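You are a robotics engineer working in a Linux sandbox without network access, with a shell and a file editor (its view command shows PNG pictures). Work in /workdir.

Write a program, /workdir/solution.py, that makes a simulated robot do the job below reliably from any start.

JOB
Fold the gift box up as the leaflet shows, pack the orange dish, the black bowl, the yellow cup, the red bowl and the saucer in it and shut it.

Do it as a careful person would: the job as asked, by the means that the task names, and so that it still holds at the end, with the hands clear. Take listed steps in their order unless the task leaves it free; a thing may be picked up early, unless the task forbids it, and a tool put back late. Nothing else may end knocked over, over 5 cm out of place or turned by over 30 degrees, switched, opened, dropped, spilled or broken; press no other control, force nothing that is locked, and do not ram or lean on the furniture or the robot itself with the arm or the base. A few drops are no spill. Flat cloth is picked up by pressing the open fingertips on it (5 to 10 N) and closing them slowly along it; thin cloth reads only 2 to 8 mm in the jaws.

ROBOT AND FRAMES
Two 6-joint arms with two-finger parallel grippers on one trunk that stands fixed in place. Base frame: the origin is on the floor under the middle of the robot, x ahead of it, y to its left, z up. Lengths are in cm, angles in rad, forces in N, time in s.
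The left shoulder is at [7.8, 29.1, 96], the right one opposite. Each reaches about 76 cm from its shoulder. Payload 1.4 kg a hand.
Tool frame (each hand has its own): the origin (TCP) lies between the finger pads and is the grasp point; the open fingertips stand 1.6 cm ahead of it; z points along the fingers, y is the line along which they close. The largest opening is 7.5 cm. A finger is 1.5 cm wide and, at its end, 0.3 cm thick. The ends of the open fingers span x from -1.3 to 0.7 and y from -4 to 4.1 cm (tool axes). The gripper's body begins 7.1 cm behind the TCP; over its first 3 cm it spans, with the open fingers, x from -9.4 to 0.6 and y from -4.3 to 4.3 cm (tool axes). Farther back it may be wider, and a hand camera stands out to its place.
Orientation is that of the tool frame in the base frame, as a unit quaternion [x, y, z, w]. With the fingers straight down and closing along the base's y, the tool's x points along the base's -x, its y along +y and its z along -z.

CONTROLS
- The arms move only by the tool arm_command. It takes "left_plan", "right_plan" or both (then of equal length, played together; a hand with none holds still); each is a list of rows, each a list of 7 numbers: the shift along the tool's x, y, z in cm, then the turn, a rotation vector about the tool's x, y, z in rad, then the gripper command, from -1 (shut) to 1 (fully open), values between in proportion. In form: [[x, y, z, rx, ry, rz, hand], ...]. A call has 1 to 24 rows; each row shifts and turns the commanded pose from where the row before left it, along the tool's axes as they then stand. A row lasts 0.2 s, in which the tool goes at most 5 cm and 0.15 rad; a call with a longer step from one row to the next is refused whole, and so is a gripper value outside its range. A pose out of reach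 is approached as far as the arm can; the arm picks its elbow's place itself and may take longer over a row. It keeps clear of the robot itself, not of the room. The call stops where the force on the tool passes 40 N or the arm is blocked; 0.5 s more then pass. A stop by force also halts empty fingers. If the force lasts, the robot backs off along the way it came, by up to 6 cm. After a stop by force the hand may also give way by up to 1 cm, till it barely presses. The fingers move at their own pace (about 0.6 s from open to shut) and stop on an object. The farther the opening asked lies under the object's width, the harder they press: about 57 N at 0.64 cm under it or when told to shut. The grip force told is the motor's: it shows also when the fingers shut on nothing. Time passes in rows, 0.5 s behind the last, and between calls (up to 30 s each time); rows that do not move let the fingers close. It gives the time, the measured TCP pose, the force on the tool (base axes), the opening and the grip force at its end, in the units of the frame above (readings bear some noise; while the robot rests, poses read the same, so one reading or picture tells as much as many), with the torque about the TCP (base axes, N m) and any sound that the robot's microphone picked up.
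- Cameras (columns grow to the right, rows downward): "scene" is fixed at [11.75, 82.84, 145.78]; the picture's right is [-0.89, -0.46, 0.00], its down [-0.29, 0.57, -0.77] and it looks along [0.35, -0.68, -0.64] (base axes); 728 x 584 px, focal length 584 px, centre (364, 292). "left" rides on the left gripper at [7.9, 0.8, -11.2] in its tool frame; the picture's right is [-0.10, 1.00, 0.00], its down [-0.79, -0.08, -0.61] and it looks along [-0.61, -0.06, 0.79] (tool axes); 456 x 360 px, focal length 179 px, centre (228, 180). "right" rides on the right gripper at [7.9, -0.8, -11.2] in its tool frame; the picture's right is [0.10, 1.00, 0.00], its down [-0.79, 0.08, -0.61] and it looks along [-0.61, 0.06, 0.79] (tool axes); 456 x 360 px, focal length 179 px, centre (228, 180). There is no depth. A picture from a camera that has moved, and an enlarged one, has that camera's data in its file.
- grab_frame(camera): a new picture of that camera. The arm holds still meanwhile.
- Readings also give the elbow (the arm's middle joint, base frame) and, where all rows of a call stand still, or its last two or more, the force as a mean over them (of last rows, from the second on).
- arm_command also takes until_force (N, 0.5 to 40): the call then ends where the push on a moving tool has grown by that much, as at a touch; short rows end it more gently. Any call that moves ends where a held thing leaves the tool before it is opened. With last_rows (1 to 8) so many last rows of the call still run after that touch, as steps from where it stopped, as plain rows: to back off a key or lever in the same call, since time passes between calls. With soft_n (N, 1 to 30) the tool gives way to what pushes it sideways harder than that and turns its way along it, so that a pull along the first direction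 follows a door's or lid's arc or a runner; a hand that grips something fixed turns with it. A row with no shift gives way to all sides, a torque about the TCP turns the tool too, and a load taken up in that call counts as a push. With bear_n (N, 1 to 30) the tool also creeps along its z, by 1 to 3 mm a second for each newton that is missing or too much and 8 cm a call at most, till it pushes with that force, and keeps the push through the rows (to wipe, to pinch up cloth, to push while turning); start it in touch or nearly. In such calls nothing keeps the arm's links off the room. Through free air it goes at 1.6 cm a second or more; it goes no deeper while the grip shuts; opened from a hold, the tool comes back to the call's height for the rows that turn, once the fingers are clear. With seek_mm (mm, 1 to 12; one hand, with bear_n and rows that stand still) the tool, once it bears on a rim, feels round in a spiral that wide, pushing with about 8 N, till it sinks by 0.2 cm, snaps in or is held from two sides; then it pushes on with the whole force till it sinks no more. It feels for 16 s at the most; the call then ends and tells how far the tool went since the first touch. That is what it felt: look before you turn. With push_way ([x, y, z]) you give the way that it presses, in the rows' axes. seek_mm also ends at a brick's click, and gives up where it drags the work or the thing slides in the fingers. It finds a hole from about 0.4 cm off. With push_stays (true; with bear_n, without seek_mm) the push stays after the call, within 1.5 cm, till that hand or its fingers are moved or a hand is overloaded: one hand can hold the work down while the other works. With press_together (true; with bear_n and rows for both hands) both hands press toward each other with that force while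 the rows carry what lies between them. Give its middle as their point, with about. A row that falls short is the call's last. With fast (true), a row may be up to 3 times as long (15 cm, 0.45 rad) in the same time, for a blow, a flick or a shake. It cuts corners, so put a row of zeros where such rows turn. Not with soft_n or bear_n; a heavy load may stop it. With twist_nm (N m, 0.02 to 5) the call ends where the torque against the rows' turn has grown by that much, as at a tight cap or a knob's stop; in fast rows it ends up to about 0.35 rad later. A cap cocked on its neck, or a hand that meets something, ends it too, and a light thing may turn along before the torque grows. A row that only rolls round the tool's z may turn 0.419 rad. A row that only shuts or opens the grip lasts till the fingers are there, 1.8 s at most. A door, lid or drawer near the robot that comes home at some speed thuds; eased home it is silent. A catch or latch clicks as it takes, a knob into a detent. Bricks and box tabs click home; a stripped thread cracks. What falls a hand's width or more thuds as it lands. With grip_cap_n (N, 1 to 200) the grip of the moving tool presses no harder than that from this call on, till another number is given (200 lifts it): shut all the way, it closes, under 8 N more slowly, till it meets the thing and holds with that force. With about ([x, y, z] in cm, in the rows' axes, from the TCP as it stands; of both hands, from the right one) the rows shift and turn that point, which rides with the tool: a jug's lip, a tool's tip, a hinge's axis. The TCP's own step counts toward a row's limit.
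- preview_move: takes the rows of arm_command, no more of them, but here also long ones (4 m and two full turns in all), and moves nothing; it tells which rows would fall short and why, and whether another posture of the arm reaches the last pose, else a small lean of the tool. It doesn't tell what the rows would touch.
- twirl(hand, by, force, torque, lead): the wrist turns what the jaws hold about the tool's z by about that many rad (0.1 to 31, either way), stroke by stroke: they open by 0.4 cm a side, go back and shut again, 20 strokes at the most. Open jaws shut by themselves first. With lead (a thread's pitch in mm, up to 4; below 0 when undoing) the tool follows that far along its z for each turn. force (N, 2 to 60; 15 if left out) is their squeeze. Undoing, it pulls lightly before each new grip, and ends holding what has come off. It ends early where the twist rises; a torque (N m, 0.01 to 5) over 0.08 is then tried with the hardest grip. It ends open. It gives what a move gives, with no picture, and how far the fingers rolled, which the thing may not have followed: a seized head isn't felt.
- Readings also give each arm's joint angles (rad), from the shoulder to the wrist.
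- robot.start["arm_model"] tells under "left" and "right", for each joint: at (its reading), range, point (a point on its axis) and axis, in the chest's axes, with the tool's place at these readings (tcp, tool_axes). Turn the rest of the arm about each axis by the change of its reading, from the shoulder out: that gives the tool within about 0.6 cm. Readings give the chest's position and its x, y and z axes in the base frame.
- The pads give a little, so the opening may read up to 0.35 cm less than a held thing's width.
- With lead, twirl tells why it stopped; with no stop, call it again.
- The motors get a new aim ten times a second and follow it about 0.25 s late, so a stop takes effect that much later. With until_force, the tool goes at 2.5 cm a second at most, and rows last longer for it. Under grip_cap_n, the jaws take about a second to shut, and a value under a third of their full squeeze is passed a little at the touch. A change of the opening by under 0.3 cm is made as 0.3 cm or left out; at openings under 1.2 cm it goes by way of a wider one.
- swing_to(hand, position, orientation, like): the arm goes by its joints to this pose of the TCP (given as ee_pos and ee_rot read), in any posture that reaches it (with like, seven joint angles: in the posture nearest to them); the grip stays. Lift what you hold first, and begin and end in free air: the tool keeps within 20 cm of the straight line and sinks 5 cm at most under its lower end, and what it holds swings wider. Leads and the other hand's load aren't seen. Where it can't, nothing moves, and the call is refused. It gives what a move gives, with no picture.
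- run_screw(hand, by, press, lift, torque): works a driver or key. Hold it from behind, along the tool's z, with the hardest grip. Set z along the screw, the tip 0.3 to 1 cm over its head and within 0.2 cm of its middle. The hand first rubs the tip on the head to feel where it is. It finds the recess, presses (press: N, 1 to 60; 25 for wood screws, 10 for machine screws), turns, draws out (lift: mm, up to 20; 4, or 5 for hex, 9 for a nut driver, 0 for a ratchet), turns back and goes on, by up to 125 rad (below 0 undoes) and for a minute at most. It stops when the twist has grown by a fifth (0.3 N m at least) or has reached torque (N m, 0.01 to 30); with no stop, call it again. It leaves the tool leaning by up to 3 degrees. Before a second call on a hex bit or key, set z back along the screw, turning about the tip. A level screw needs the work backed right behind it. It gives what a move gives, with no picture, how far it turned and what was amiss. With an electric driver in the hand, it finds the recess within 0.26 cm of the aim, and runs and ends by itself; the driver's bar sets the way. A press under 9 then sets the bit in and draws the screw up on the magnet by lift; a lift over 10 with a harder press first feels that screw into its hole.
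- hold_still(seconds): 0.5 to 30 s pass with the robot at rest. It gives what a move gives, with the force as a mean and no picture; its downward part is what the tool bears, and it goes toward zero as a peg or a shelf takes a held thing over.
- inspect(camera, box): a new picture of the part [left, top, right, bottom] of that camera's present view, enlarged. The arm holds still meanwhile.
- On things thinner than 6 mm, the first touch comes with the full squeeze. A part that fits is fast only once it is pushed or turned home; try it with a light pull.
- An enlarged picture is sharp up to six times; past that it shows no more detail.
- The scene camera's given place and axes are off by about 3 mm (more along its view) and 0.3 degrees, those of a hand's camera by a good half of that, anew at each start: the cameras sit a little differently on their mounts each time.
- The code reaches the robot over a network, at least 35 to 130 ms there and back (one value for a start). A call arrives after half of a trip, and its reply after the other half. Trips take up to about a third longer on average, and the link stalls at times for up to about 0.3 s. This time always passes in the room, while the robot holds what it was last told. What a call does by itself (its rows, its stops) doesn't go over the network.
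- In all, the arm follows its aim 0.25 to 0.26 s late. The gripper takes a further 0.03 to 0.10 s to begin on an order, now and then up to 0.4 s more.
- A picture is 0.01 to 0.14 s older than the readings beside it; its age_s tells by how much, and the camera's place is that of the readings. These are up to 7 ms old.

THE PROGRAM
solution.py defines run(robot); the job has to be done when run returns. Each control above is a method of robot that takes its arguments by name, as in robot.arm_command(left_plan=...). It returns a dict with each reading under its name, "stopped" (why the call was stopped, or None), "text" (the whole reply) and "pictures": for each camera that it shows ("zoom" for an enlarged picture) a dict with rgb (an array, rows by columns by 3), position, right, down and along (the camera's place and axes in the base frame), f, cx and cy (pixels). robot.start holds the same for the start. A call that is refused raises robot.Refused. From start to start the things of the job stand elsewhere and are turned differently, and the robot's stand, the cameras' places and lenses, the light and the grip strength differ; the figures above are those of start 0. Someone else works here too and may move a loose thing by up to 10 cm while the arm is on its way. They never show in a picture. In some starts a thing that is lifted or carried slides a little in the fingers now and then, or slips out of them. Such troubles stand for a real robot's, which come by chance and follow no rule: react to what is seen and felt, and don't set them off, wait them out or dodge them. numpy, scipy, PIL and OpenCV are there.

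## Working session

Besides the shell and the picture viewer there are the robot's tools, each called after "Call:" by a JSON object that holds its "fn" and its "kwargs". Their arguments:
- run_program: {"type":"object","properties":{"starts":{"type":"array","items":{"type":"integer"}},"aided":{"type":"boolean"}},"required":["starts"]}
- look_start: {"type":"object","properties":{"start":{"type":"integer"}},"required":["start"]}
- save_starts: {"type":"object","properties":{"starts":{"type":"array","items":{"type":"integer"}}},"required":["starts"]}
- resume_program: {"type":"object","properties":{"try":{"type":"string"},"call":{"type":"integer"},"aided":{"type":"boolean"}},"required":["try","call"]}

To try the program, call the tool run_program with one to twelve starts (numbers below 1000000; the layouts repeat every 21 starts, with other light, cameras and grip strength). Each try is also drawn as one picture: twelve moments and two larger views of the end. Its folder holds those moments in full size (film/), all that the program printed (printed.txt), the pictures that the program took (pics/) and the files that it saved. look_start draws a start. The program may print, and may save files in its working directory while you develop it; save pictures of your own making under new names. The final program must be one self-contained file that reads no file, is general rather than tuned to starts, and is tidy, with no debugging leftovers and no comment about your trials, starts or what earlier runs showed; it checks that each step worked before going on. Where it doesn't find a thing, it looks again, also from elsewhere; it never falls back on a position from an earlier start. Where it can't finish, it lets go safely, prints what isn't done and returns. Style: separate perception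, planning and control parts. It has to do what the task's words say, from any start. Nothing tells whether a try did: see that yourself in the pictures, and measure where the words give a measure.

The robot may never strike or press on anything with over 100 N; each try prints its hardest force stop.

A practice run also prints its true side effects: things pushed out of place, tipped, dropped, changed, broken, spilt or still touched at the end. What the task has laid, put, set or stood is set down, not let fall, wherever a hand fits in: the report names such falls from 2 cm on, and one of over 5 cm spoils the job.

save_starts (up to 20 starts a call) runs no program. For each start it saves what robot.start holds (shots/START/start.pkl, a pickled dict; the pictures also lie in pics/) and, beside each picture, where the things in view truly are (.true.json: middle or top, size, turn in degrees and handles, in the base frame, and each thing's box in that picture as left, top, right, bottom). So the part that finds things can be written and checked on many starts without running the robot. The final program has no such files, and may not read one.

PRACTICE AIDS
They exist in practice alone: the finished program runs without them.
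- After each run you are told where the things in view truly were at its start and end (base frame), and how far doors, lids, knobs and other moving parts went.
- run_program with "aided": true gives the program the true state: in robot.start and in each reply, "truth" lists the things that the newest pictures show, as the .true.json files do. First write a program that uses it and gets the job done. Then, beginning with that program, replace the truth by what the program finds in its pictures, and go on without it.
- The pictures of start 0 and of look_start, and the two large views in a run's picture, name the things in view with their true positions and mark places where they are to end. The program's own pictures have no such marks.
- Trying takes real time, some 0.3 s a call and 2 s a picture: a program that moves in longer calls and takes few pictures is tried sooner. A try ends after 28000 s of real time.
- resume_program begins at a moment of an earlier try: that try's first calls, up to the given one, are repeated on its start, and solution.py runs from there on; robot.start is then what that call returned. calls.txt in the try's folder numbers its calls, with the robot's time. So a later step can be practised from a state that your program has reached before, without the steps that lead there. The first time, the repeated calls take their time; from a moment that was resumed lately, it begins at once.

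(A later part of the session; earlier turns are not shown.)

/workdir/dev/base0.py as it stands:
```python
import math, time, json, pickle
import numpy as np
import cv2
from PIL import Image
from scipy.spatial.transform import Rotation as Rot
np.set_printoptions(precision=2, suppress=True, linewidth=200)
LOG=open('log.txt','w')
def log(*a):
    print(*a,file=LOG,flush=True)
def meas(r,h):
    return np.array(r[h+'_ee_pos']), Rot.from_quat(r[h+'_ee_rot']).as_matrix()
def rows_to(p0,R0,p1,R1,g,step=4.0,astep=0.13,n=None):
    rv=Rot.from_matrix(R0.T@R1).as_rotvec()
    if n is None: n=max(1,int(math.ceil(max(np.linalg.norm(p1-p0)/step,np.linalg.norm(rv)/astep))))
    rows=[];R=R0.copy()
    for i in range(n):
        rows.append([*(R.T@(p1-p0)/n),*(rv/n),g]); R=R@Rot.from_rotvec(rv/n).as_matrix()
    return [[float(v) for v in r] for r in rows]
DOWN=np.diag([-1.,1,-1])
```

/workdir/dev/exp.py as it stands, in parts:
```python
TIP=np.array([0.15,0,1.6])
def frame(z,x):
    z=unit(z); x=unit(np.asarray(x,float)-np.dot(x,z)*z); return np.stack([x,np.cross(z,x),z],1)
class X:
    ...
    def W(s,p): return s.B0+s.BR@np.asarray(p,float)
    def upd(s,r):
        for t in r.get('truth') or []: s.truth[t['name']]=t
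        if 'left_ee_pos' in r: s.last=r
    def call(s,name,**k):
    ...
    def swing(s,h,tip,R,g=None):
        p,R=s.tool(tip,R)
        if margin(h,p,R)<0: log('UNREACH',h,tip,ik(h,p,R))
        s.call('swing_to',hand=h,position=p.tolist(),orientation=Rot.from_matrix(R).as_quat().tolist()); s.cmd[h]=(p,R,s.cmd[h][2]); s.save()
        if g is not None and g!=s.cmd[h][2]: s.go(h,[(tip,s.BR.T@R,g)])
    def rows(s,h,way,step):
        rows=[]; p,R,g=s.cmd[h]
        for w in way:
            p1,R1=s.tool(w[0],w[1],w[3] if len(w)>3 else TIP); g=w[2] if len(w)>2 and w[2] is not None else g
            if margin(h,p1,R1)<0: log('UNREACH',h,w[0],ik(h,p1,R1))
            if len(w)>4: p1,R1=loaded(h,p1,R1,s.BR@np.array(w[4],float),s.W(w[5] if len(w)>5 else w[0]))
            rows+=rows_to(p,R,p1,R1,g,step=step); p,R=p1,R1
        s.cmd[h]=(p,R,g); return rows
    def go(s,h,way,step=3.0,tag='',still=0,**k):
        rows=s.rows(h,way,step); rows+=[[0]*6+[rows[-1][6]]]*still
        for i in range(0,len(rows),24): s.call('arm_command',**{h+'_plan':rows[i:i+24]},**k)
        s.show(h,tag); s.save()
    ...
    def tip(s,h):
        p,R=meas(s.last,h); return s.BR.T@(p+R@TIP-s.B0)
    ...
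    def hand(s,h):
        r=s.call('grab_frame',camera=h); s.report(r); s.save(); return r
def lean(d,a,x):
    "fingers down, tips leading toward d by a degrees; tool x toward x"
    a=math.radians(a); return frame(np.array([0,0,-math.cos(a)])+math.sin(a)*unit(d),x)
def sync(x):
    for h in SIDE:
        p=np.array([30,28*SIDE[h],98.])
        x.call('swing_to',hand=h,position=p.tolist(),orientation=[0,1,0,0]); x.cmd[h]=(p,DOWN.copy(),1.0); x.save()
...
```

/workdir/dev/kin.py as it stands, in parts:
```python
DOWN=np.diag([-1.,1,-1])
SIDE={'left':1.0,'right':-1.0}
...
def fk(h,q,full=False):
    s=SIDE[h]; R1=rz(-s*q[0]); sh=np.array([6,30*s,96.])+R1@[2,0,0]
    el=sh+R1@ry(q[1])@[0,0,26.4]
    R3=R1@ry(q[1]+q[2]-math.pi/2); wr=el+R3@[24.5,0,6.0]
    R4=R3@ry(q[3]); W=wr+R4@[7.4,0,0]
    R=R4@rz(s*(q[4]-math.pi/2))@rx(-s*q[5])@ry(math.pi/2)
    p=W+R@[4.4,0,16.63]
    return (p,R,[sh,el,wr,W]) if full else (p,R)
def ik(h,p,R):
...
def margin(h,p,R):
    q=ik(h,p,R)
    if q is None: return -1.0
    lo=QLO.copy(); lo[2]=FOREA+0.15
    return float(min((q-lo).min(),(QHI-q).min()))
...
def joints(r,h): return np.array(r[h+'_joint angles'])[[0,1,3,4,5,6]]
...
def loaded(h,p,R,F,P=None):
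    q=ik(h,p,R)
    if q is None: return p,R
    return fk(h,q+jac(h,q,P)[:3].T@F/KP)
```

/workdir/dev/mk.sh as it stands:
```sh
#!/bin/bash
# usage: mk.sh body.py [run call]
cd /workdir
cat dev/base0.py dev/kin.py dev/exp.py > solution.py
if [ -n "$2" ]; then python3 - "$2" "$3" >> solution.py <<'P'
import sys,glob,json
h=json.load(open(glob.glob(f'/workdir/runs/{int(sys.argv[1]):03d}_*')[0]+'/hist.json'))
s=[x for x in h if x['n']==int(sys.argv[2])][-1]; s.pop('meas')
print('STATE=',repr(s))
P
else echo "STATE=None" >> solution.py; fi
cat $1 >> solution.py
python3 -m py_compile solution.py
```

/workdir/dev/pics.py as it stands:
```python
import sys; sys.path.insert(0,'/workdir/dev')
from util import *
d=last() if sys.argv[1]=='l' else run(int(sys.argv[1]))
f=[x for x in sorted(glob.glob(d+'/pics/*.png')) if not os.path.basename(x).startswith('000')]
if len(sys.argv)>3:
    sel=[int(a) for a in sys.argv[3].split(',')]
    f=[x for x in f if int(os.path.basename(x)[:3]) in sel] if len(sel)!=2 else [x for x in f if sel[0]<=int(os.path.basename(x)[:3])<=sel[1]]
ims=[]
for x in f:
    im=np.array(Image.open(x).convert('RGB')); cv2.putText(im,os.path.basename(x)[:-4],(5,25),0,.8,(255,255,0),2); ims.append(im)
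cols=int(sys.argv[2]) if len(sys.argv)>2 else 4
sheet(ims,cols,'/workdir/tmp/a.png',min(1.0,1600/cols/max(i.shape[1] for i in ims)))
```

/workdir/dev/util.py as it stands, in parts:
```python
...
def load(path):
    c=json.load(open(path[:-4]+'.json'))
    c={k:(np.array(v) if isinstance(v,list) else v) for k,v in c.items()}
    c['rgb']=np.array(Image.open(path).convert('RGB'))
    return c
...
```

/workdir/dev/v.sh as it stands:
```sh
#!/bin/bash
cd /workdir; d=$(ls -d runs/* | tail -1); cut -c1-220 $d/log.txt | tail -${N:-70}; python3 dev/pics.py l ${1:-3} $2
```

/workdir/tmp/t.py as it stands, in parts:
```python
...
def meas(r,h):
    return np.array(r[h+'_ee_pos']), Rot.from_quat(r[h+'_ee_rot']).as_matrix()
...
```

Call:
{"fn": "resume_program", "kwargs": {"try": "017_start15", "call": 7, "aided": true}}

```text
start 15: the program ran to its end; ended at 51 s after 17 calls; force stops 0; side effects: market is still touched; picture: runs/018_start15/film.png
truly, at the start (base frame, cm): gift box middle [49.4, -4.7, 74.1], turned 7.0 degrees; orange dish middle [45.8, -30.5, 74.9], turned -124.0 degrees; gift box inside top [49.4, -4.5, 74.3], turned 7.0 degrees; black bowl middle [72.3, -35.3, 75.0], turned 88.0 degrees; yellow cup middle [44.6, -38.6, 75.1], turned -158.0 degrees; red bowl middle [54.9, 39.7, 75.0], turned -21.0 degrees; saucer middle [42.3, 36.7, 74.8], turned -15.0 degrees; gift box left lid wing middle [37.0, 16.1, 74.1], turned to 0.0 degrees (shut 90.0, open 0.0); gift box left back ear middle [37.4, 5.0, 74.1], turned to 0.0 degrees (shut 90.0, open 0.0); gift box lid middle [46.6, 17.0, 74.1], turned to 0.0 degrees (shut 90.0, open 0.0); gift box back wall middle [48.0, 6.4, 74.1], turned to -0.0 degrees (shut 90.0, open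 0.0); gift box left side middle [38.8, -6.1, 74.1], turned to -0.0 degrees (shut 90.0, open 0.0); gift box lid flap middle [45.3, 27.2, 74.1], turned to 0.0 degrees (shut 90.0, open 0.0); gift box right lid wing middle [56.2, 18.6, 74.1], turned to 0.0 degrees (shut 90.0, open 0.0); gift box right back ear middle [58.6, 7.7, 74.1], turned to 0.0 degrees (shut 90.0, open 0.0); gift box left front ear middle [40.2, -17.2, 74.1], turned to -0.0 degrees (shut 90.0, open 0.0)
truly, at the end (base frame, cm): gift box middle [45.3, -3.6, 74.1], turned -4.0 degrees; orange dish middle [45.8, -30.5, 74.9], turned -124.0 degrees; gift box inside top [45.3, -3.4, 74.3], turned -4.0 degrees; black bowl middle [72.3, -35.3, 75.0], turned 88.0 degrees; yellow cup middle [44.6, -38.6, 75.1], turned -158.0 degrees; red bowl middle [54.9, 39.7, 75.0], turned -21.0 degrees; saucer middle [42.3, 36.7, 74.8], turned -15.0 degrees; gift box left side middle [34.7, -2.9, 74.5], turned to 7.7 degrees (shut 90.0, open 0.0); gift box right side middle [56.0, -4.3, 74.2], turned to 0.4 degrees (shut 90.0, open 0.0); gift box front wall middle [44.6, -14.8, 74.1], turned to 0.0 degrees (shut 90.0, open 0.0); gift box back wall middle [46.1, 7.6, 74.1], turned to 0.1 degrees (shut 90.0, open 0.0); gift box wall top middle [44.4, -17.7, 74.2], turned to -0.0 degrees (shut 90.0, open 0.0); gift box left front ear middle [33.9, -14.1, 74.5], turned to -0.0 degrees (shut 90.0, open 0.0); gift box right front ear middle [55.3, -15.5, 74.2], turned to 0.2 degrees (shut 90.0, open 0.0); gift box left back ear middle [35.4, 8.3, 74.5], turned to 0.0 degrees (shut 90.0, open 0.0); gift box inner wall middle [44.2, -20.5, 74.2], turned to 0.0 degrees (shut 90.0, open 0.0)
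truly, parts that move: gift box left lid wing turns from 90 (shut) to 0 (open) degrees: 0 at the start, 0 to 0 on the way, 0 at the end; gift box left back ear turns from 90 (shut) to 0 (open) degrees: 0 at the start, 0 to 0.1 on the way, 0 at the end; gift box lid turns from 90 (shut) to 0 (open) degrees: 0 at the start, 0 to 0 on the way, 0 at the end; gift box back wall turns from 90 (shut) to 0 (open) degrees: -0 at the start, -0 to 0.1 on the way, 0.1 at the end; gift box left side turns from 90 (shut) to 0 (open) degrees: -0 at the start, -0 to 24.3 on the way, 7.7 at the end; gift box lid flap turns from 90 (shut) to 0 (open) degrees: 0 at the start, 0 to 0 on the way, 0 at the end; gift box right lid wing turns from 90 (shut) to 0 (open) degrees: 0 at the start, 0 to 0 on the way, 0 at the end; gift box right back ear turns from 90 (shut) to 0 (open) degrees: 0 at the start, 0 to 0.2 on the way, 0.2 at the end
```

```bash
cd /workdir && dev/v.sh 3
```

```text
8  r cmd [-1.  -4.   4.4] tip [-1.31 -3.89  3.7 ] F [-0.7 -0.3 -2.5] o 4.0
9  r cmd [1.  0.  1.1] tip [ 1.36 -0.05  2.05] F [5.1 2.6 0.8] o 0.0
10  r cmd [ 0.03 -3.1  -6.29] tip [ 1.08 -0.6   0.4 ] F [-4.2 -2.1 20.6] o 0.0
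TXT left hand out of reach, approached as far as the arm can: row 18 (row 18: the arm would meet the robot's body; short by 1.5 cm and 0.0 rad)
11  l cmd [-15.5   0.   -2.5] tip [-15.49  -0.4   -0.44] F [ 1.5 -2.5  0.3] o 0.0
    ([43.5, -3.9, 74.1], 0.0, 0) {}
13  l cmd [-11.55  -1.11  -1.19] tip [-13.17  -0.7   -0.1 ] F [-7.1  5.4  3.8] o 0.0
    ([43.5, -3.9, 74.1], 0.0, 0) {}
15  l cmd [-9.72 -1.36  2.32] tip [-12.97  -0.63   0.86] F [-6.  -1.1 -6.4] o 0.0
    ([43.5, -3.9, 74.1], 0.0, 0) {'left side': 9.2}
17  l cmd [-7.66 -1.15  4.18] tip [-12.36  -0.1    1.57] F [-8.  -1.2 -6.3] o 0.0
    ([43.8, -3.7, 74.1], -1.0, 0) {'left side': 17.5}
19  l cmd [-5.19 -0.86  4.58] tip [-10.56   0.74   2.05] F [-11.5   4.4  -1.7] o 0.0
    ([45.3, -3.6, 74.1], -4.0, 0) {'left side': 24.3}
21  l cmd [-14.2   -0.75   5.22] tip [-14.07  -1.05   6.31] F [ 2.8 -4.3 -2.6] o 0.0
    ([45.3, -3.6, 74.1], -4.0, 0) {'left side': 7.7}
    ([45.3, -3.6, 74.1], -4.0, 0) {'left side': 7.7}
```

View /workdir/tmp/a.png

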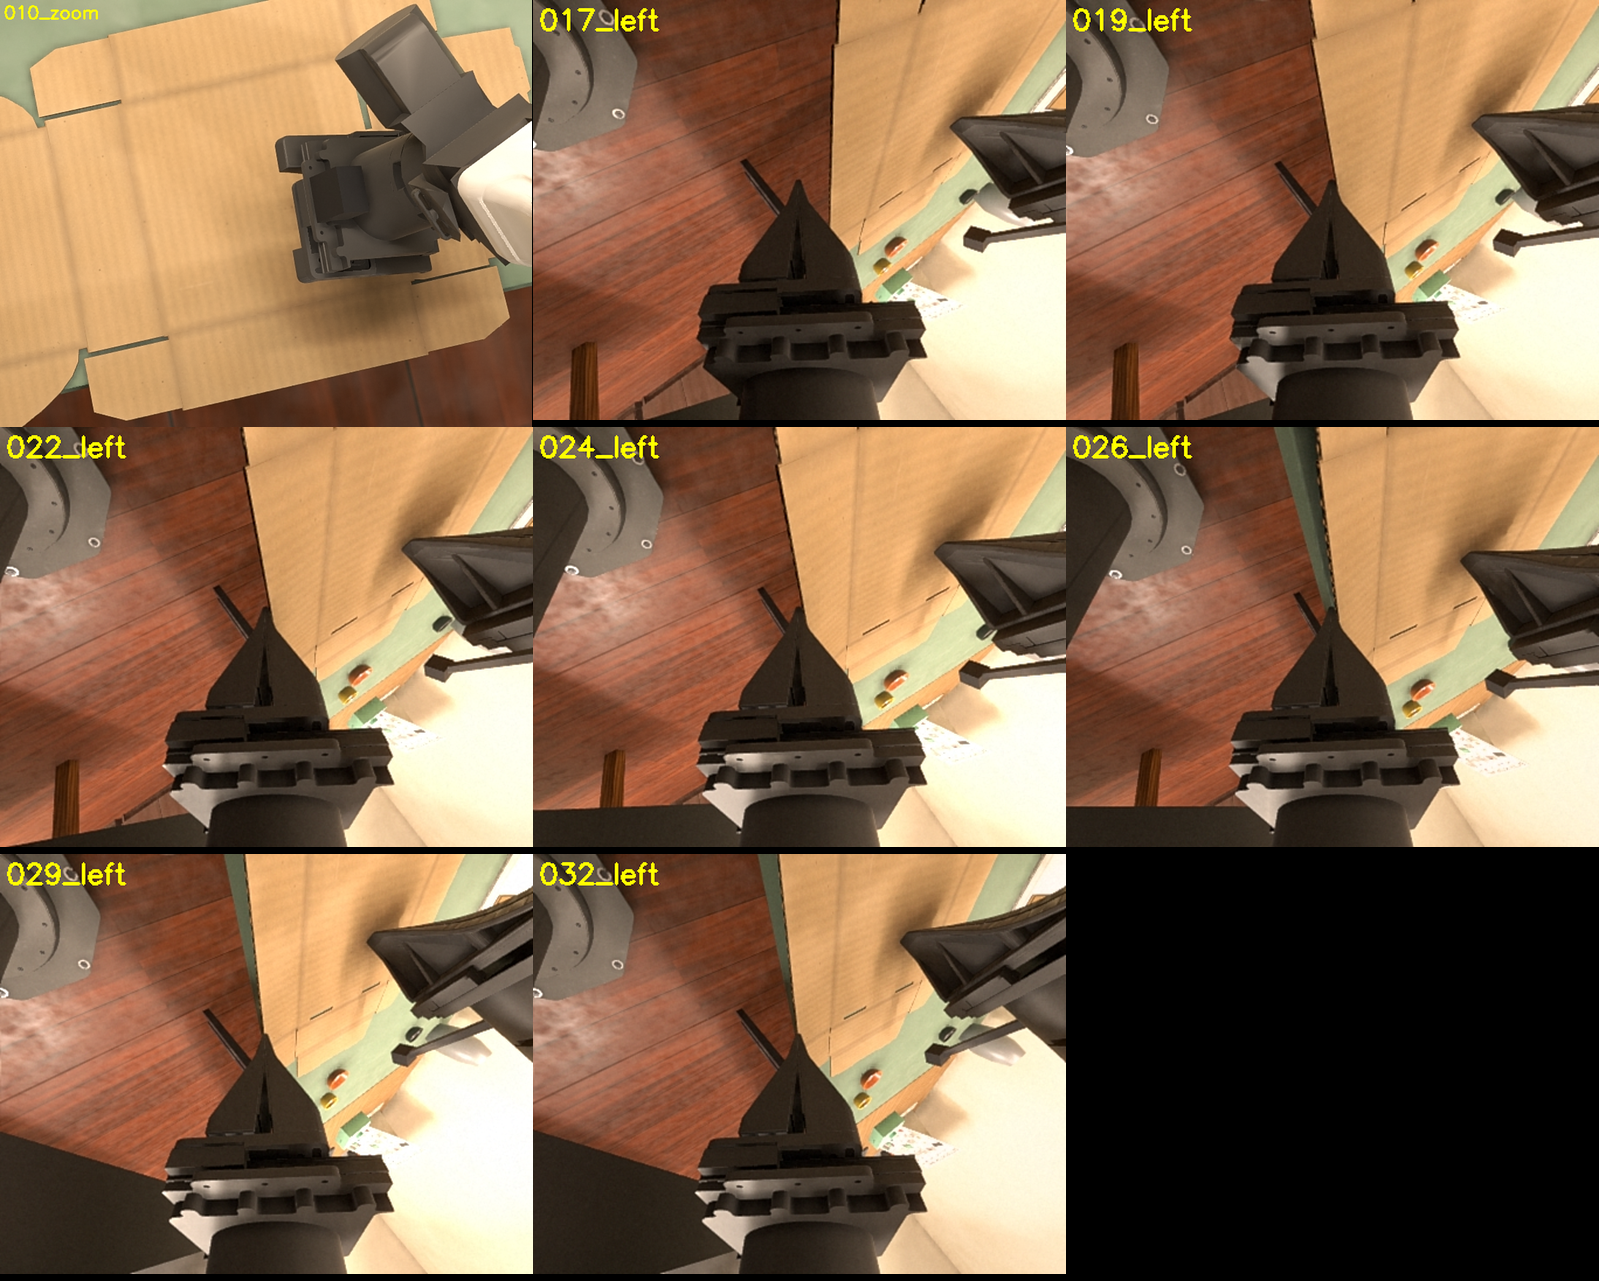

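```bash
cd /workdir && cat > tmp/e2.py <<'E'
def main(x):
    x.cmd['left']=(*meas(x.last,'left'),-1)
    for h in SIDE:
        pass
    h='left'; g=-1
    Rl=frame([.42,-.4,-.81],[0,1,0]); y=0
    x.swing(h,[-14.5,y,7],Rl)
    Rr=frame([-.3,.45,-.84],[0,-1,0]); P=x.tip('right'); P[2]=.4
    x.go('right',[(P,Rr,g,TIP,[-4,0,-24])],step=.8,still=2)
    x.go(h,[([-14.8,y,-1.6],Rl,g)],step=2,still=2)
    x.hand(h)
    def at(a,F=5.0):
        a=math.radians(a); e=np.array([-8.15-5.1*math.cos(a),y,0.15+5.1*math.sin(a)])
        n=np.array([math.sin(a),0,math.cos(a)]); r=np.array([math.cos(a),0,-math.sin(a)])
        return (e+Rl[:,2]*1.5-[0.3,0,0],Rl,g,TIP,F*n+max(0,4-a*3)*r)
    x.go(h,[at(8,0)],step=.5,still=2); x.hand(h)
    for a0,a1 in ((10,35),(35,60)):
        x.go(h,[at(a) for a in range(a0+5,a1+1,5)],step=.6,still=2); x.hand(h)
    def back():
        p=x.tip(h); x.go(h,[(p+[-1,0,0],Rl,g),(p+[-3.5,0,0],Rl,g)],step=1,still=2); x.hand(h)
    back()
    for a1 in (90,115,135):
        x.go(h,[at(a) for a in range(a1-25,a1+1,5)],step=.6,still=2); x.hand(h)
        back()
    x.call('hold_still',seconds=10); x.hand(h)
E
dev/mk.sh tmp/e2.py 18 22; tail -4 runs/018_start15/calls.txt
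```

```text
21 40.1 s arm_command
22 40.3 s grab_frame
23 50.9 s hold_still
24 51.0 s grab_frame
```

Call:
{"fn": "resume_program", "kwargs": {"try": "018_start15", "call": 22, "aided": true}}

```text
start 15: the program ran to its end; ended at 87 s after 26 calls; force stops 0; side effects: market is still touched; picture: runs/019_start15/film.png
truly, at the start (base frame, cm): gift box middle [49.4, -4.7, 74.1], turned 7.0 degrees; orange dish middle [45.8, -30.5, 74.9], turned -124.0 degrees; gift box inside top [49.4, -4.5, 74.3], turned 7.0 degrees; black bowl middle [72.3, -35.3, 75.0], turned 88.0 degrees; yellow cup middle [44.6, -38.6, 75.1], turned -158.0 degrees; red bowl middle [54.9, 39.7, 75.0], turned -21.0 degrees; saucer middle [42.3, 36.7, 74.8], turned -15.0 degrees; gift box left lid wing middle [37.0, 16.1, 74.1], turned to 0.0 degrees (shut 90.0, open 0.0); gift box left back ear middle [37.4, 5.0, 74.1], turned to 0.0 degrees (shut 90.0, open 0.0); gift box lid middle [46.6, 17.0, 74.1], turned to 0.0 degrees (shut 90.0, open 0.0); gift box back wall middle [48.0, 6.4, 74.1], turned to -0.0 degrees (shut 90.0, open 0.0); gift box left side middle [38.8, -6.1, 74.1], turned to -0.0 degrees (shut 90.0, open 0.0); gift box lid flap middle [45.3, 27.2, 74.1], turned to 0.0 degrees (shut 90.0, open 0.0); gift box right lid wing middle [56.2, 18.6, 74.1], turned to 0.0 degrees (shut 90.0, open 0.0); gift box right back ear middle [58.6, 7.7, 74.1], turned to 0.0 degrees (shut 90.0, open 0.0); gift box left front ear middle [40.2, -17.2, 74.1], turned to -0.0 degrees (shut 90.0, open 0.0)
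truly, at the end (base frame, cm): gift box middle [45.3, -3.6, 74.1], turned -4.0 degrees; orange dish middle [45.8, -30.5, 74.9], turned -124.0 degrees; gift box inside top [45.3, -3.4, 74.3], turned -4.0 degrees; black bowl middle [72.3, -35.3, 75.0], turned 88.0 degrees; yellow cup middle [44.6, -38.6, 75.1], turned -158.0 degrees; red bowl middle [54.9, 39.7, 75.0], turned -21.0 degrees; saucer middle [42.3, 36.7, 74.8], turned -15.0 degrees; gift box left side middle [34.7, -2.9, 74.8], turned to 14.8 degrees (shut 90.0, open 0.0); gift box left back ear middle [35.5, 8.3, 74.8], turned to 0.0 degrees (shut 90.0, open 0.0); gift box right side middle [56.0, -4.3, 74.2], turned to 0.4 degrees (shut 90.0, open 0.0); gift box front wall middle [44.6, -14.8, 74.1], turned to 0.0 degrees (shut 90.0, open 0.0); gift box back wall middle [46.1, 7.6, 74.1], turned to 0.1 degrees (shut 90.0, open 0.0); gift box wall top middle [44.4, -17.7, 74.2], turned to -0.0 degrees (shut 90.0, open 0.0); gift box left front ear middle [34.0, -14.1, 74.8], turned to -0.0 degrees (shut 90.0, open 0.0); gift box right front ear middle [55.3, -15.5, 74.2], turned to 0.1 degrees (shut 90.0, open 0.0); gift box inner wall middle [44.2, -20.5, 74.2], turned to 0.0 degrees (shut 90.0, open 0.0)
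truly, parts that move: gift box left lid wing turns from 90 (shut) to 0 (open) degrees: 0 at the start, 0 to 0 on the way, 0 at the end; gift box left back ear turns from 90 (shut) to 0 (open) degrees: 0 at the start, 0 to 0.1 on the way, 0 at the end; gift box lid turns from 90 (shut) to 0 (open) degrees: 0 at the start, 0 to 0 on the way, 0 at the end; gift box back wall turns from 90 (shut) to 0 (open) degrees: -0 at the start, -0 to 0.1 on the way, 0.1 at the end; gift box left side turns from 90 (shut) to 0 (open) degrees: -0 at the start, -0 to 35.6 on the way, 14.8 at the end; gift box lid flap turns from 90 (shut) to 0 (open) degrees: 0 at the start, 0 to 0 on the way, 0 at the end; gift box right lid wing turns from 90 (shut) to 0 (open) degrees: 0 at the start, 0 to 0 on the way, 0 at the end; gift box right back ear turns from 90 (shut) to 0 (open) degrees: 0 at the start, 0 to 0.2 on the way, 0.2 at the end
```

```bash
cd /workdir && dev/v.sh 4
```

```text
24  r cmd [-4.12 -5.28 -7.64] tip [ 0.26 -0.93  0.2 ] F [ 1.1  0.4 23.3] o 0.0
25  l cmd [-14.8   0.   -1.6] tip [-14.76  -0.31  -1.1 ] F [-0.1 -0.5  2.5] o 0.0
    ([45.3, -3.6, 74.1], -4.0, 0) {'left side': 7.7}
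27  l cmd [-11.03  -0.75   0.74] tip [-13.02  -0.44  -0.44] F [-6.3  2.2 -0.2] o 0.0
    ([45.3, -3.6, 74.1], -4.0, 0) {'left side': 7.5}
29  l cmd [-8.39 -1.84  5.13] tip [-12.56  -0.32   0.87] F [-7.5  0.8 -5.6] o 0.0
    ([45.3, -3.6, 74.1], -4.0, 0) {'left side': 21.7}
31  l cmd [-7.   -1.44  6.21] tip [-12.    -0.23   1.94] F [-9.1  0.  -4.6] o 0.0
    ([45.3, -3.6, 74.1], -4.0, 0) {'left side': 35.6}
33  l cmd [-15.5   -0.23   1.94] tip [-15.48   0.05   1.36] F [ 3.4 -3.5 -3. ] o 0.0
    ([45.3, -3.6, 74.1], -4.0, 0) {'left side': 15.8}
35  l cmd [-4.83 -0.85  6.16] tip [-4.96 -0.9   6.61] F [-4.1  3.3  1.3] o 0.0
    ([45.3, -3.6, 74.1], -4.0, 0) {'left side': 14.8}
37  l cmd [-8.46 -0.9   6.61] tip [-8.55 -0.6   5.93] F [ 4.9 -4.1 -1.9] o 0.0
    ([45.3, -3.6, 74.1], -4.0, 0) {'left side': 14.8}
39  l cmd [-3.71 -0.15  4.34] tip [-3.87 -0.12  4.72] F [-4.3  3.2  1.3] o 0.0
    ([45.3, -3.6, 74.1], -4.0, 0) {'left side': 14.8}
41  l cmd [-7.37 -0.12  4.72] tip [-7.51  0.26  3.88] F [ 3.8 -3.5 -2.1] o 0.0
    ([45.3, -3.6, 74.1], -4.0, 0) {'left side': 14.8}
43  l cmd [-3.47  0.37  2.1 ] tip [-3.6   0.3   2.48] F [-4.3  3.1  1.6] o 0.0
    ([45.3, -3.6, 74.1], -4.0, 0) {'left side': 14.8}
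45  l cmd [-7.1   0.3   2.48] tip [-7.32  0.51  1.78] F [ 3.9 -3.  -2.5] o 0.0
    ([45.3, -3.6, 74.1], -4.0, 0) {'left side': 14.8}
    ([45.3, -3.6, 74.1], -4.0, 0) {'left side': 14.8}
```

View /workdir/tmp/a.png

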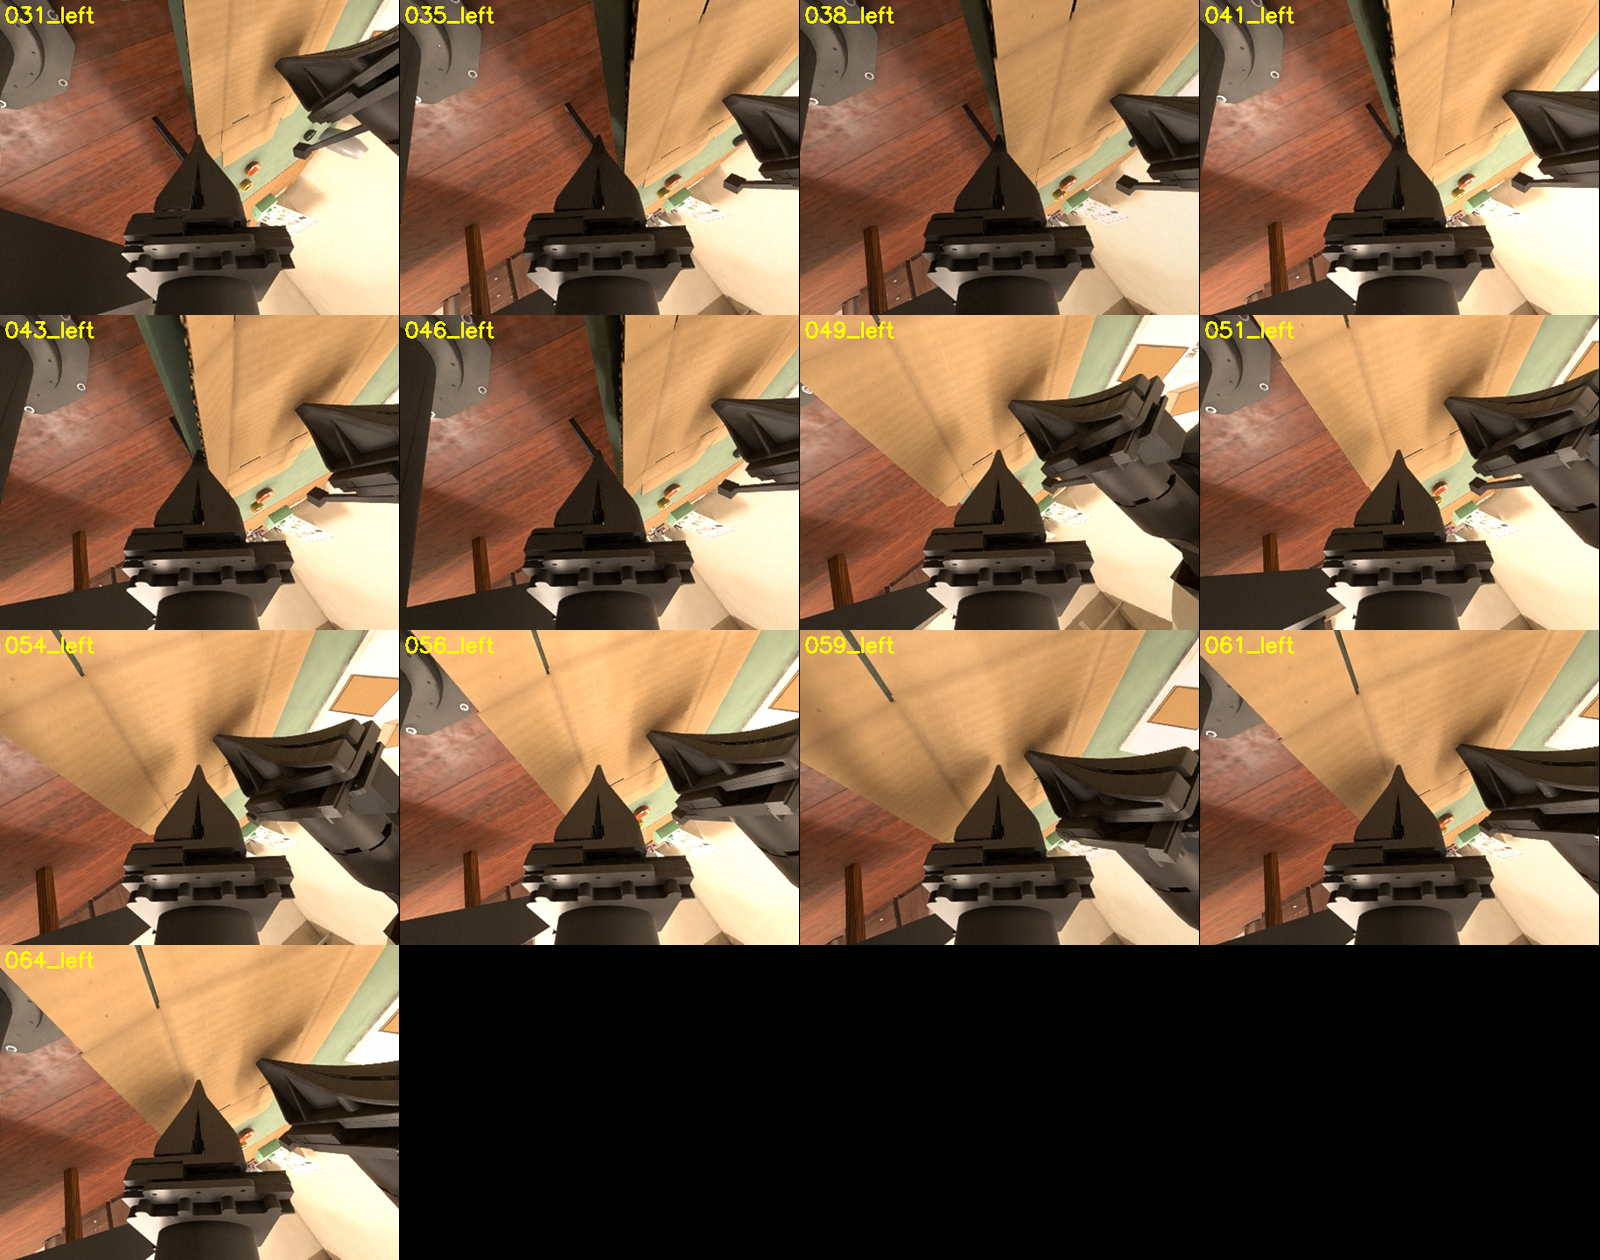

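```bash
cd /workdir && cat > tmp/t.py <<'E'
import json,glob
for s in range(21):
    T={}
    for f in glob.glob(f'shots/{s}/pics/*.true.json')+glob.glob(f'shots/{s+21}/pics/*.true.json'):
        for t in json.load(open(f))['things']: T[t['name']]=t
    b=T.get('gift box')
    print(s,b['centre'][:2],b['yaw'],b['size'][:2],' '.join(f"{n[0]}({T[n]['centre'][0]:.0f},{T[n]['centre'][1]:.0f})" if n in T else n[0]+'?' for n in('orange dish','black bowl','yellow cup','red bowl','saucer')))
print([n for n in T])
E
python3 tmp/t.py; python3 - <<'E'
import json
h=json.load(open('/workdir/runs/019_start15/hist.json'))
print(h[-3]['meas'])
import pickle
s=pickle.load(open('/workdir/shots/3/start.pkl','rb')); print(s.keys()); print(s['text'][:1500])
E
```

```text
0 [51.2, 4.3] 8.0 [16.3, 17.3] o(56,-29) b(37,-19) y(68,-26) r(47,54) s(54,43)
1 [46.9, 8.1] -1.0 [16.3, 17.3] o(36,-25) b(45,-35) y(57,-22) r(43,53) s(29,41)
2 [39.8, -2.5] -11.0 [16.3, 17.3] o(47,-36) b(64,-37) y(27,-26) r(28,30) s(36,41)
3 [51.2, -5.4] 6.0 [16.3, 17.3] o(53,-41) b(50,-32) y(31,-14) r(33,16) s(62,34)
4 [44.7, -2.4] -14.0 [16.3, 17.3] o(52,-35) b(61,-31) y(40,-29) r(44,40) s(35,34)
5 [29.5, -4.0] 22.0 [16.3, 17.3] o(48,-44) b(39,-26) y(59,-30) r(28,33) s(48,40)
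6 [49.6, -12.3] 6.0 [16.3, 17.3] o(48,-51) b(57,-45) y(36,-36) r(28,8) s(48,30)
7 [47.8, -10.0] -12.0 [16.3, 17.3] o(39,-43) b(56,-36) y(67,-34) r(43,28) s(58,35)
8 [47.9, 3.6] 33.0 [16.3, 17.3] o(68,-32) b(46,-24) y(35,-19) r(52,51) s(55,31)
9 [43.9, -7.2] 12.0 [16.3, 17.3] o(54,-37) b(34,-37) y(57,-30) r(39,33) s(40,49)
10 [40.1, -16.2] 5.0 [16.3, 17.3] o(42,-42) b(30,-40) y(55,-53) r(59,14) s(49,35)
11 [51.8, -9.2] 19.0 [16.3, 17.3] o(48,-35) b(72,-36) y(60,-35) r(58,27) s(75,31)
12 [29.0, -5.3] -2.0 [16.3, 17.3] o(53,-29) b(50,-43) y(29,-35) r(24,41) s(43,30)
13 [46.7, -8.6] 11.0 [16.3, 17.3] o(41,-38) b(31,-30) y(72,-30) r(31,31) s(65,42)
14 [48.1, -16.6] -16.0 [16.3, 17.3] o(37,-43) b(44,-52) y(45,-41) r(59,32) s(37,18)
15 [49.4, -4.7] 7.0 [16.3, 17.3] o(46,-30) b(72,-35) y(45,-39) r(55,40) s(42,37)
16 [41.8, -14.6] -4.0 [16.3, 17.3] o(28,-40) b(37,-46) y(53,-39) r(24,7) s(53,28)
17 [50.0, -9.0] -16.0 [16.3, 17.3] o(50,-37) b(33,-26) y(36,-46) r(46,42) s(48,28)
18 [51.8, 2.6] 25.0 [16.3, 17.3] o(37,-24) b(48,-36) y(69,-21) r(44,45) s(52,41)
19 [45.2, -1.8] -13.0 [16.3, 17.3] o(46,-42) b(34,-38) y(58,-26) r(54,44) s(69,36)
20 [46.8, -17.4] -2.0 [16.3, 17.3] o(75,-36) b(34,-36) y(52,-47) r(36,29) s(49,28)
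['gift box', 'orange dish', 'gift box inside', 'black bowl', 'yellow cup', 'red bowl', 'saucer', 'gift box left front ear', 'gift box left side', 'gift box left lid wing', 'gift box left back ear', 'gift box front wall', 'gift box wall top', 'gift box inner wall', 'gift box lid', 'gift box back wall']
{'stopped': None, 't': 76.3, 'left_ee_pos': [37.4, -2.05, 77.16], 'left_ee_rot': [0.733, 0.613, 0.01, 0.293], 'left_wrist_force': [2.8, -2.3, -2.3], 'left_mean force': [3.7, -3.25, -2.52], 'left_moment': [0.02, 0.03, -0.07], 'left_opening': 0.0, 'left_grasp_force': 38.6, 'left_joint angles': [0.88, 0.609, 0.0, 2.059, -0.12, 1.592, -0.876], 'left_elbow': [16.9, 16.82, 117.69], 'right_ee_pos': [46.0, -5.12, 75.68], 'right_ee_rot': [-0.632, 0.726, 0.268, 0.049], 'right_wrist_force': [0.1, -1.3, 23.7], 'right_mean force': [0.3, -0.44, 24.11], 'right_moment': [0.1, -0.24, 0.11], 'right_opening': 0.0, 'right_grasp_force': 39.0, 'right_joint angles': [0.44, 1.171, 0.0, 0.932, 1.096, 1.023, -1.009], 'right_elbow': [29.8, -18.78, 106.3], "left joints allow a turn about the tool's z of": [1.047, -2.967], 'chest position': [-0.04, -0.0, 96.01], 'chest axes': [[1.0, 0.0, 0.0003], [0.0, 1.0, 0.0], [-0.0003, 0.0, 1.0]]}
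dict_keys(['stopped', 'text', 't', 'left_ee_pos', 'left_ee_rot', 'left_wrist_force', 'left_moment', 'left_opening', 'left_grasp_force', 'left_joint angles', 'left_elbow', 'right_ee_pos', 'right_ee_rot', 'right_wrist_force', 'right_moment', 'right_opening', 'right_grasp_force', 'right_joint angles', 'right_elbow', 'chest position', 'chest axes', 'pictures', 'arm_model'])
t: 0.0
left_ee_pos: [28.08, 43.3, 100.21]
left_ee_rot: [-0.002, 1.0, 0.005, -0.007]
left_wrist_force: [-0.1, 0.3, -0.5]
left_moment: [0.03, 0.0, 0.03]
left_opening: 7.49
left_grasp_force: 0.0
left_joint angles: [-0.457, 0.101, 0.0, 1.634, 1.414, 1.587, -0.454]
left_elbow: [10.2, 32.1, 122.29]
right_ee_pos: [30.07, -14.46, 97.62]
right_ee_rot: [0.0, 1.0, 0.006, 0.001]
right_wrist_force: [-0.8, -0.4, -1.2]
right_moment: [0.0, 0.0, 0.0]
right_opening: 7.49
right_grasp_force: 0.0
right_joint angles: [0.494, 0.192, 0.0, 1.63, 1.312, 1.56, 0.494]
right_elbow: [12.2, -26.71, 121.89]
chest position: [0.0, -0.0, 96.02]
chest axes: [[1.0, -0.0002, 0.0], [0.0002, 1.0, 0.0], [0.0, 0.0, 1.0]]
```

```bash
cd /workdir && cat > tmp/e3.py <<'E'
def main(x):
    sync(x)
    rng=np.random.default_rng(1); D=[]
    def goq(h,q,g=1.0,step=4.0):
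        p,R,_=x.cmd[h]; p1,R1=fk(h,q); rows=rows_to(p,R,p1,R1,g,step=step); x.cmd[h]=(p1,R1,g)
        for i in range(0,len(rows),24): r=x.call('arm_command',**{h+'_plan':rows[i:i+24]})
        D.append(dict(h=h,qc=q.tolist(),q=joints(r,h).tolist(),F=r[h+'_wrist_force'],M=r[h+'_moment'],n=x.n))
    def pic(h):
        r=x.call('grab_frame',camera=h); D.append(dict(h=h,pic=r['pictures'][h],q=joints(r,h).tolist(),pose=meas(r,h),o=r[h+'_opening'],F=r[h+'_wrist_force'],n=x.n))
    for h in SIDE:
        s=SIDE[h]; k=0; prev=None
        while k<9:
            p=np.array([rng.uniform(33,53),s*rng.uniform(-12,14)+(5 if s>0 else -8),rng.uniform(80,86)])
            a=rng.uniform(0,6.28); R=lean([math.cos(a),math.sin(a),0],rng.uniform(0,35),rng.normal(size=3)*[1,1,0])
            if margin(h,p,R)<0.12: continue
            q=ik(h,p,R)
            if fk(h,q,True)[2][3][0]<27: continue
            if prev is not None and abs(q[5]-prev[5])>2.0: continue
            prev=q; goq(h,q); pic(h); k+=1
            if k in(3,7):
                goq(h,q+0.05); goq(h,q); pic(h); goq(h,q-0.05); goq(h,q); pic(h)
        p=x.W([0,0,0.3]); R=lean([1,-s,0],25,[0,s,0]); p=p-R@TIP
        goq(h,ik(h,p+[0,0,5],R),-1); goq(h,ik(h,p+[0,0,1],R),-1); pic(h)
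        for F in([0,0,-10],[0,0,-25],[8,0,-25],[-8,0,-25]):
            goq(h,ik(h,*loaded(h,p,R,np.array(F,float),p+R@TIP)),-1,1.0); pic(h)
        goq(h,ik(h,p,R),-1,1.0); goq(h,ik(h,p+[0,0,8],R),-1)
        p=np.array([30,30*s,98.]); x.call('swing_to',hand=h,position=p.tolist(),orientation=[0,1,0,0]); x.cmd[h]=(p,DOWN.copy(),1.0)
    r=x.call('grab_frame',camera='scene'); D.append(dict(h='scene',pic=r['pictures']['scene']))
    pickle.dump((D,x.truth,x.B0,x.BR),open('data.pkl','wb'))
E
dev/mk.sh tmp/e3.py
```

```text
(no output)
```

Call:
{"fn": "run_program", "kwargs": {"starts": [9], "aided": true}}

```text
start 9: the program ran to its end; ended at 4 s after 4 calls; force stops 0; side effects: none; picture: runs/020_start9/film.png
truly, at the start (base frame, cm): gift box middle [43.9, -7.2, 74.1], turned 12.0 degrees; orange dish middle [53.6, -37.1, 74.9], turned -129.0 degrees; gift box inside top [43.9, -7.0, 74.3], turned 12.0 degrees; black bowl middle [34.3, -36.7, 75.0], turned 159.0 degrees; yellow cup middle [57.1, -29.7, 75.1], turned -83.0 degrees; red bowl middle [39.4, 33.4, 75.0], turned -132.0 degrees; saucer middle [40.1, 48.9, 74.8], turned -29.0 degrees; gift box left front ear middle [35.9, -20.5, 74.1], turned to -0.0 degrees (shut 90.0, open 0.0); gift box left lid wing middle [29.7, 12.4, 74.1], turned to 0.0 degrees (shut 90.0, open 0.0); gift box left back ear middle [31.1, 1.4, 74.1], turned to 0.0 degrees (shut 90.0, open 0.0); gift box left side middle [33.5, -9.5, 74.1], turned to -0.0 degrees (shut 90.0, open 0.0); gift box front wall middle [46.4, -18.2, 74.1], turned to -0.0 degrees (shut 90.0, open 0.0); gift box wall top middle [47.0, -21.0, 74.1], turned to -0.0 degrees (shut 90.0, open 0.0); gift box inner wall middle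 [47.6, -23.8, 74.1], turned to -0.0 degrees (shut 90.0, open 0.0); gift box lid middle [39.2, 14.2, 74.1], turned to 0.0 degrees (shut 90.0, open 0.0); gift box back wall middle [41.5, 3.8, 74.1], turned to -0.0 degrees (shut 90.0, open 0.0)
truly, at the end (base frame, cm): gift box middle [43.9, -7.2, 74.1], turned 12.0 degrees; orange dish middle [53.6, -37.1, 74.9], turned -129.0 degrees; gift box inside top [43.9, -7.0, 74.3], turned 12.0 degrees; black bowl middle [34.3, -36.7, 75.0], turned 159.0 degrees; yellow cup middle [57.1, -29.7, 75.1], turned -83.0 degrees; red bowl middle [39.4, 33.4, 75.0], turned -132.0 degrees; saucer middle [40.1, 48.9, 74.8], turned -29.0 degrees; gift box right back ear middle [52.0, 6.0, 74.1], turned to 0.0 degrees (shut 90.0, open 0.0); gift box right lid wing middle [48.6, 16.6, 74.1], turned to 0.0 degrees (shut 90.0, open 0.0); gift box back wall middle [41.5, 3.8, 74.1], turned to -0.0 degrees (shut 90.0, open 0.0); gift box lid middle [39.2, 14.2, 74.1], turned to 0.0 degrees (shut 90.0, open 0.0); gift box right side middle [54.4, -4.9, 74.1], turned to -0.0 degrees (shut 90.0, open 0.0); gift box lid flap middle [37.0, 24.2, 74.1], turned to 0.0 degrees (shut 90.0, open 0.0); gift box left lid wing middle [29.7, 12.4, 74.1], turned to 0.0 degrees (shut 90.0, open 0.0); gift box left back ear middle [31.1, 1.4, 74.1], turned to 0.0 degrees (shut 90.0, open 0.0); gift box left front ear middle [35.9, -20.5, 74.1], turned to -0.0 degrees (shut 90.0, open 0.0)
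truly, parts that move: gift box left front ear turns from 90 (shut) to 0 (open) degrees: -0 at the start, -0 to -0 on the way, -0 at the end; gift box left lid wing turns from 90 (shut) to 0 (open) degrees: 0 at the start, 0 to 0 on the way, 0 at the end; gift box left back ear turns from 90 (shut) to 0 (open) degrees: 0 at the start, 0 to 0 on the way, 0 at the end; gift box left side turns from 90 (shut) to 0 (open) degrees: -0 at the start, -0 to -0 on the way, -0 at the end; gift box front wall turns from 90 (shut) to 0 (open) degrees: -0 at the start, -0 to -0 on the way, -0 at the end; gift box wall top turns from 90 (shut) to 0 (open) degrees: -0 at the start, -0 to -0 on the way, -0 at the end; gift box inner wall turns from 90 (shut) to 0 (open) degrees: -0 at the start, -0 to -0 on the way, -0 at the end; gift box lid turns from 90 (shut) to 0 (open) degrees: 0 at the start, 0 to 0 on the way, 0 at the end
```

```bash
cd /workdir; dev/v.sh 6; cat > tmp/t.py <<'E'
import pickle,numpy as np
np.set_printoptions(precision=1,suppress=True,linewidth=200)
D,T,B0,BR=pickle.load(open('/workdir/runs/020_start9/data.pkl','rb'))
pq={}
for d in D:
    if 'qc' in d:
        h=d['h']; qc=np.array(d['qc']); q=np.array(d['q'])
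        if h in pq: print(h[0],d['n'],''.join('+' if v>0.003 else '-' if v<-0.003 else '0' for v in q-pq[h]),(qc-q)*1000,np.array(d['F']),'q',np.round(q,1))
        pq[h]=q
E
python3 tmp/t.py
```

```text
):
  File "solution.py", line 150, in run
    try: main(X(robot,STATE))
         ~~~~^^^^^^^^^^^^^^^^
  File "solution.py", line 175, in main
    prev=q; goq(h,q); pic(h); k+=1
                      ~~~^^^
  File "solution.py", line 165, in pic
    r=x.call('grab_frame',camera=h); D.append(dict(h=h,pic=r['pictures'][h],q=joints(r,h).tolist(),pose=meas(r,h),o=r[h+'_opening'],F=r[h+'_wrist_force'],n=x.n))
                                                                              ~~~~~~^^^^^
  File "solution.py", line 63, in joints
    def joints(r,h): return np.array(r[h+'_joint angles'])[[0,1,3,4,5,6]]
                                     ~^^^^^^^^^^^^^^^^^^^
KeyError: 'left_joint angles'
Traceback (most recent call last):
  File "/workdir/tmp/t.py", line 3, in <module>
    D,T,B0,BR=pickle.load(open('/workdir/runs/020_start9/data.pkl','rb'))
                          ~~~~^^^^^^^^^^^^^^^^^^^^^^^^^^^^^^^^^^^^^^^^^^
FileNotFoundError: [Errno 2] No such file or directory: '/workdir/runs/020_start9/data.pkl'
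```

View /workdir/tmp/a.png

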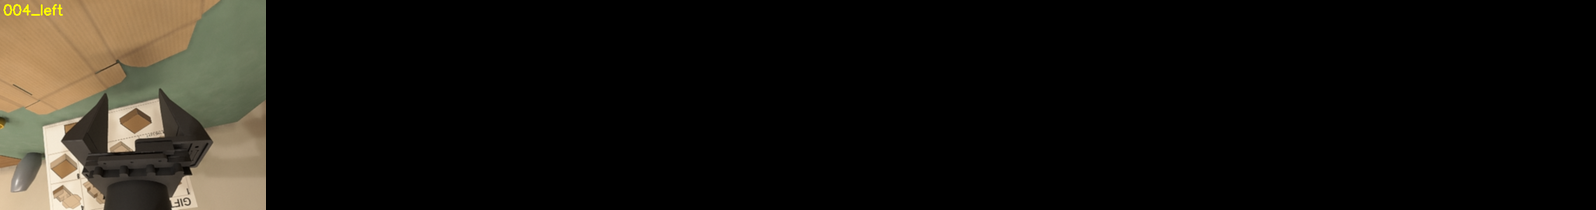

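```bash
cd /workdir && sed -i "s/r=x.call('grab_frame',camera=h); D.append(dict(h=h,pic=r\['pictures'\]\[h\],/r0=x.call('grab_frame',camera=h); r=x.last; D.append(dict(h=h,keys=list(r0),pic=r0['pictures'][h],/" tmp/e3.py && sed -i "s/if 'left_ee_pos' in r: s.last=r/if 'left_joint angles' in r: s.last=r/" dev/exp.py && dev/mk.sh tmp/e3.py
```

```text
(no output)
```

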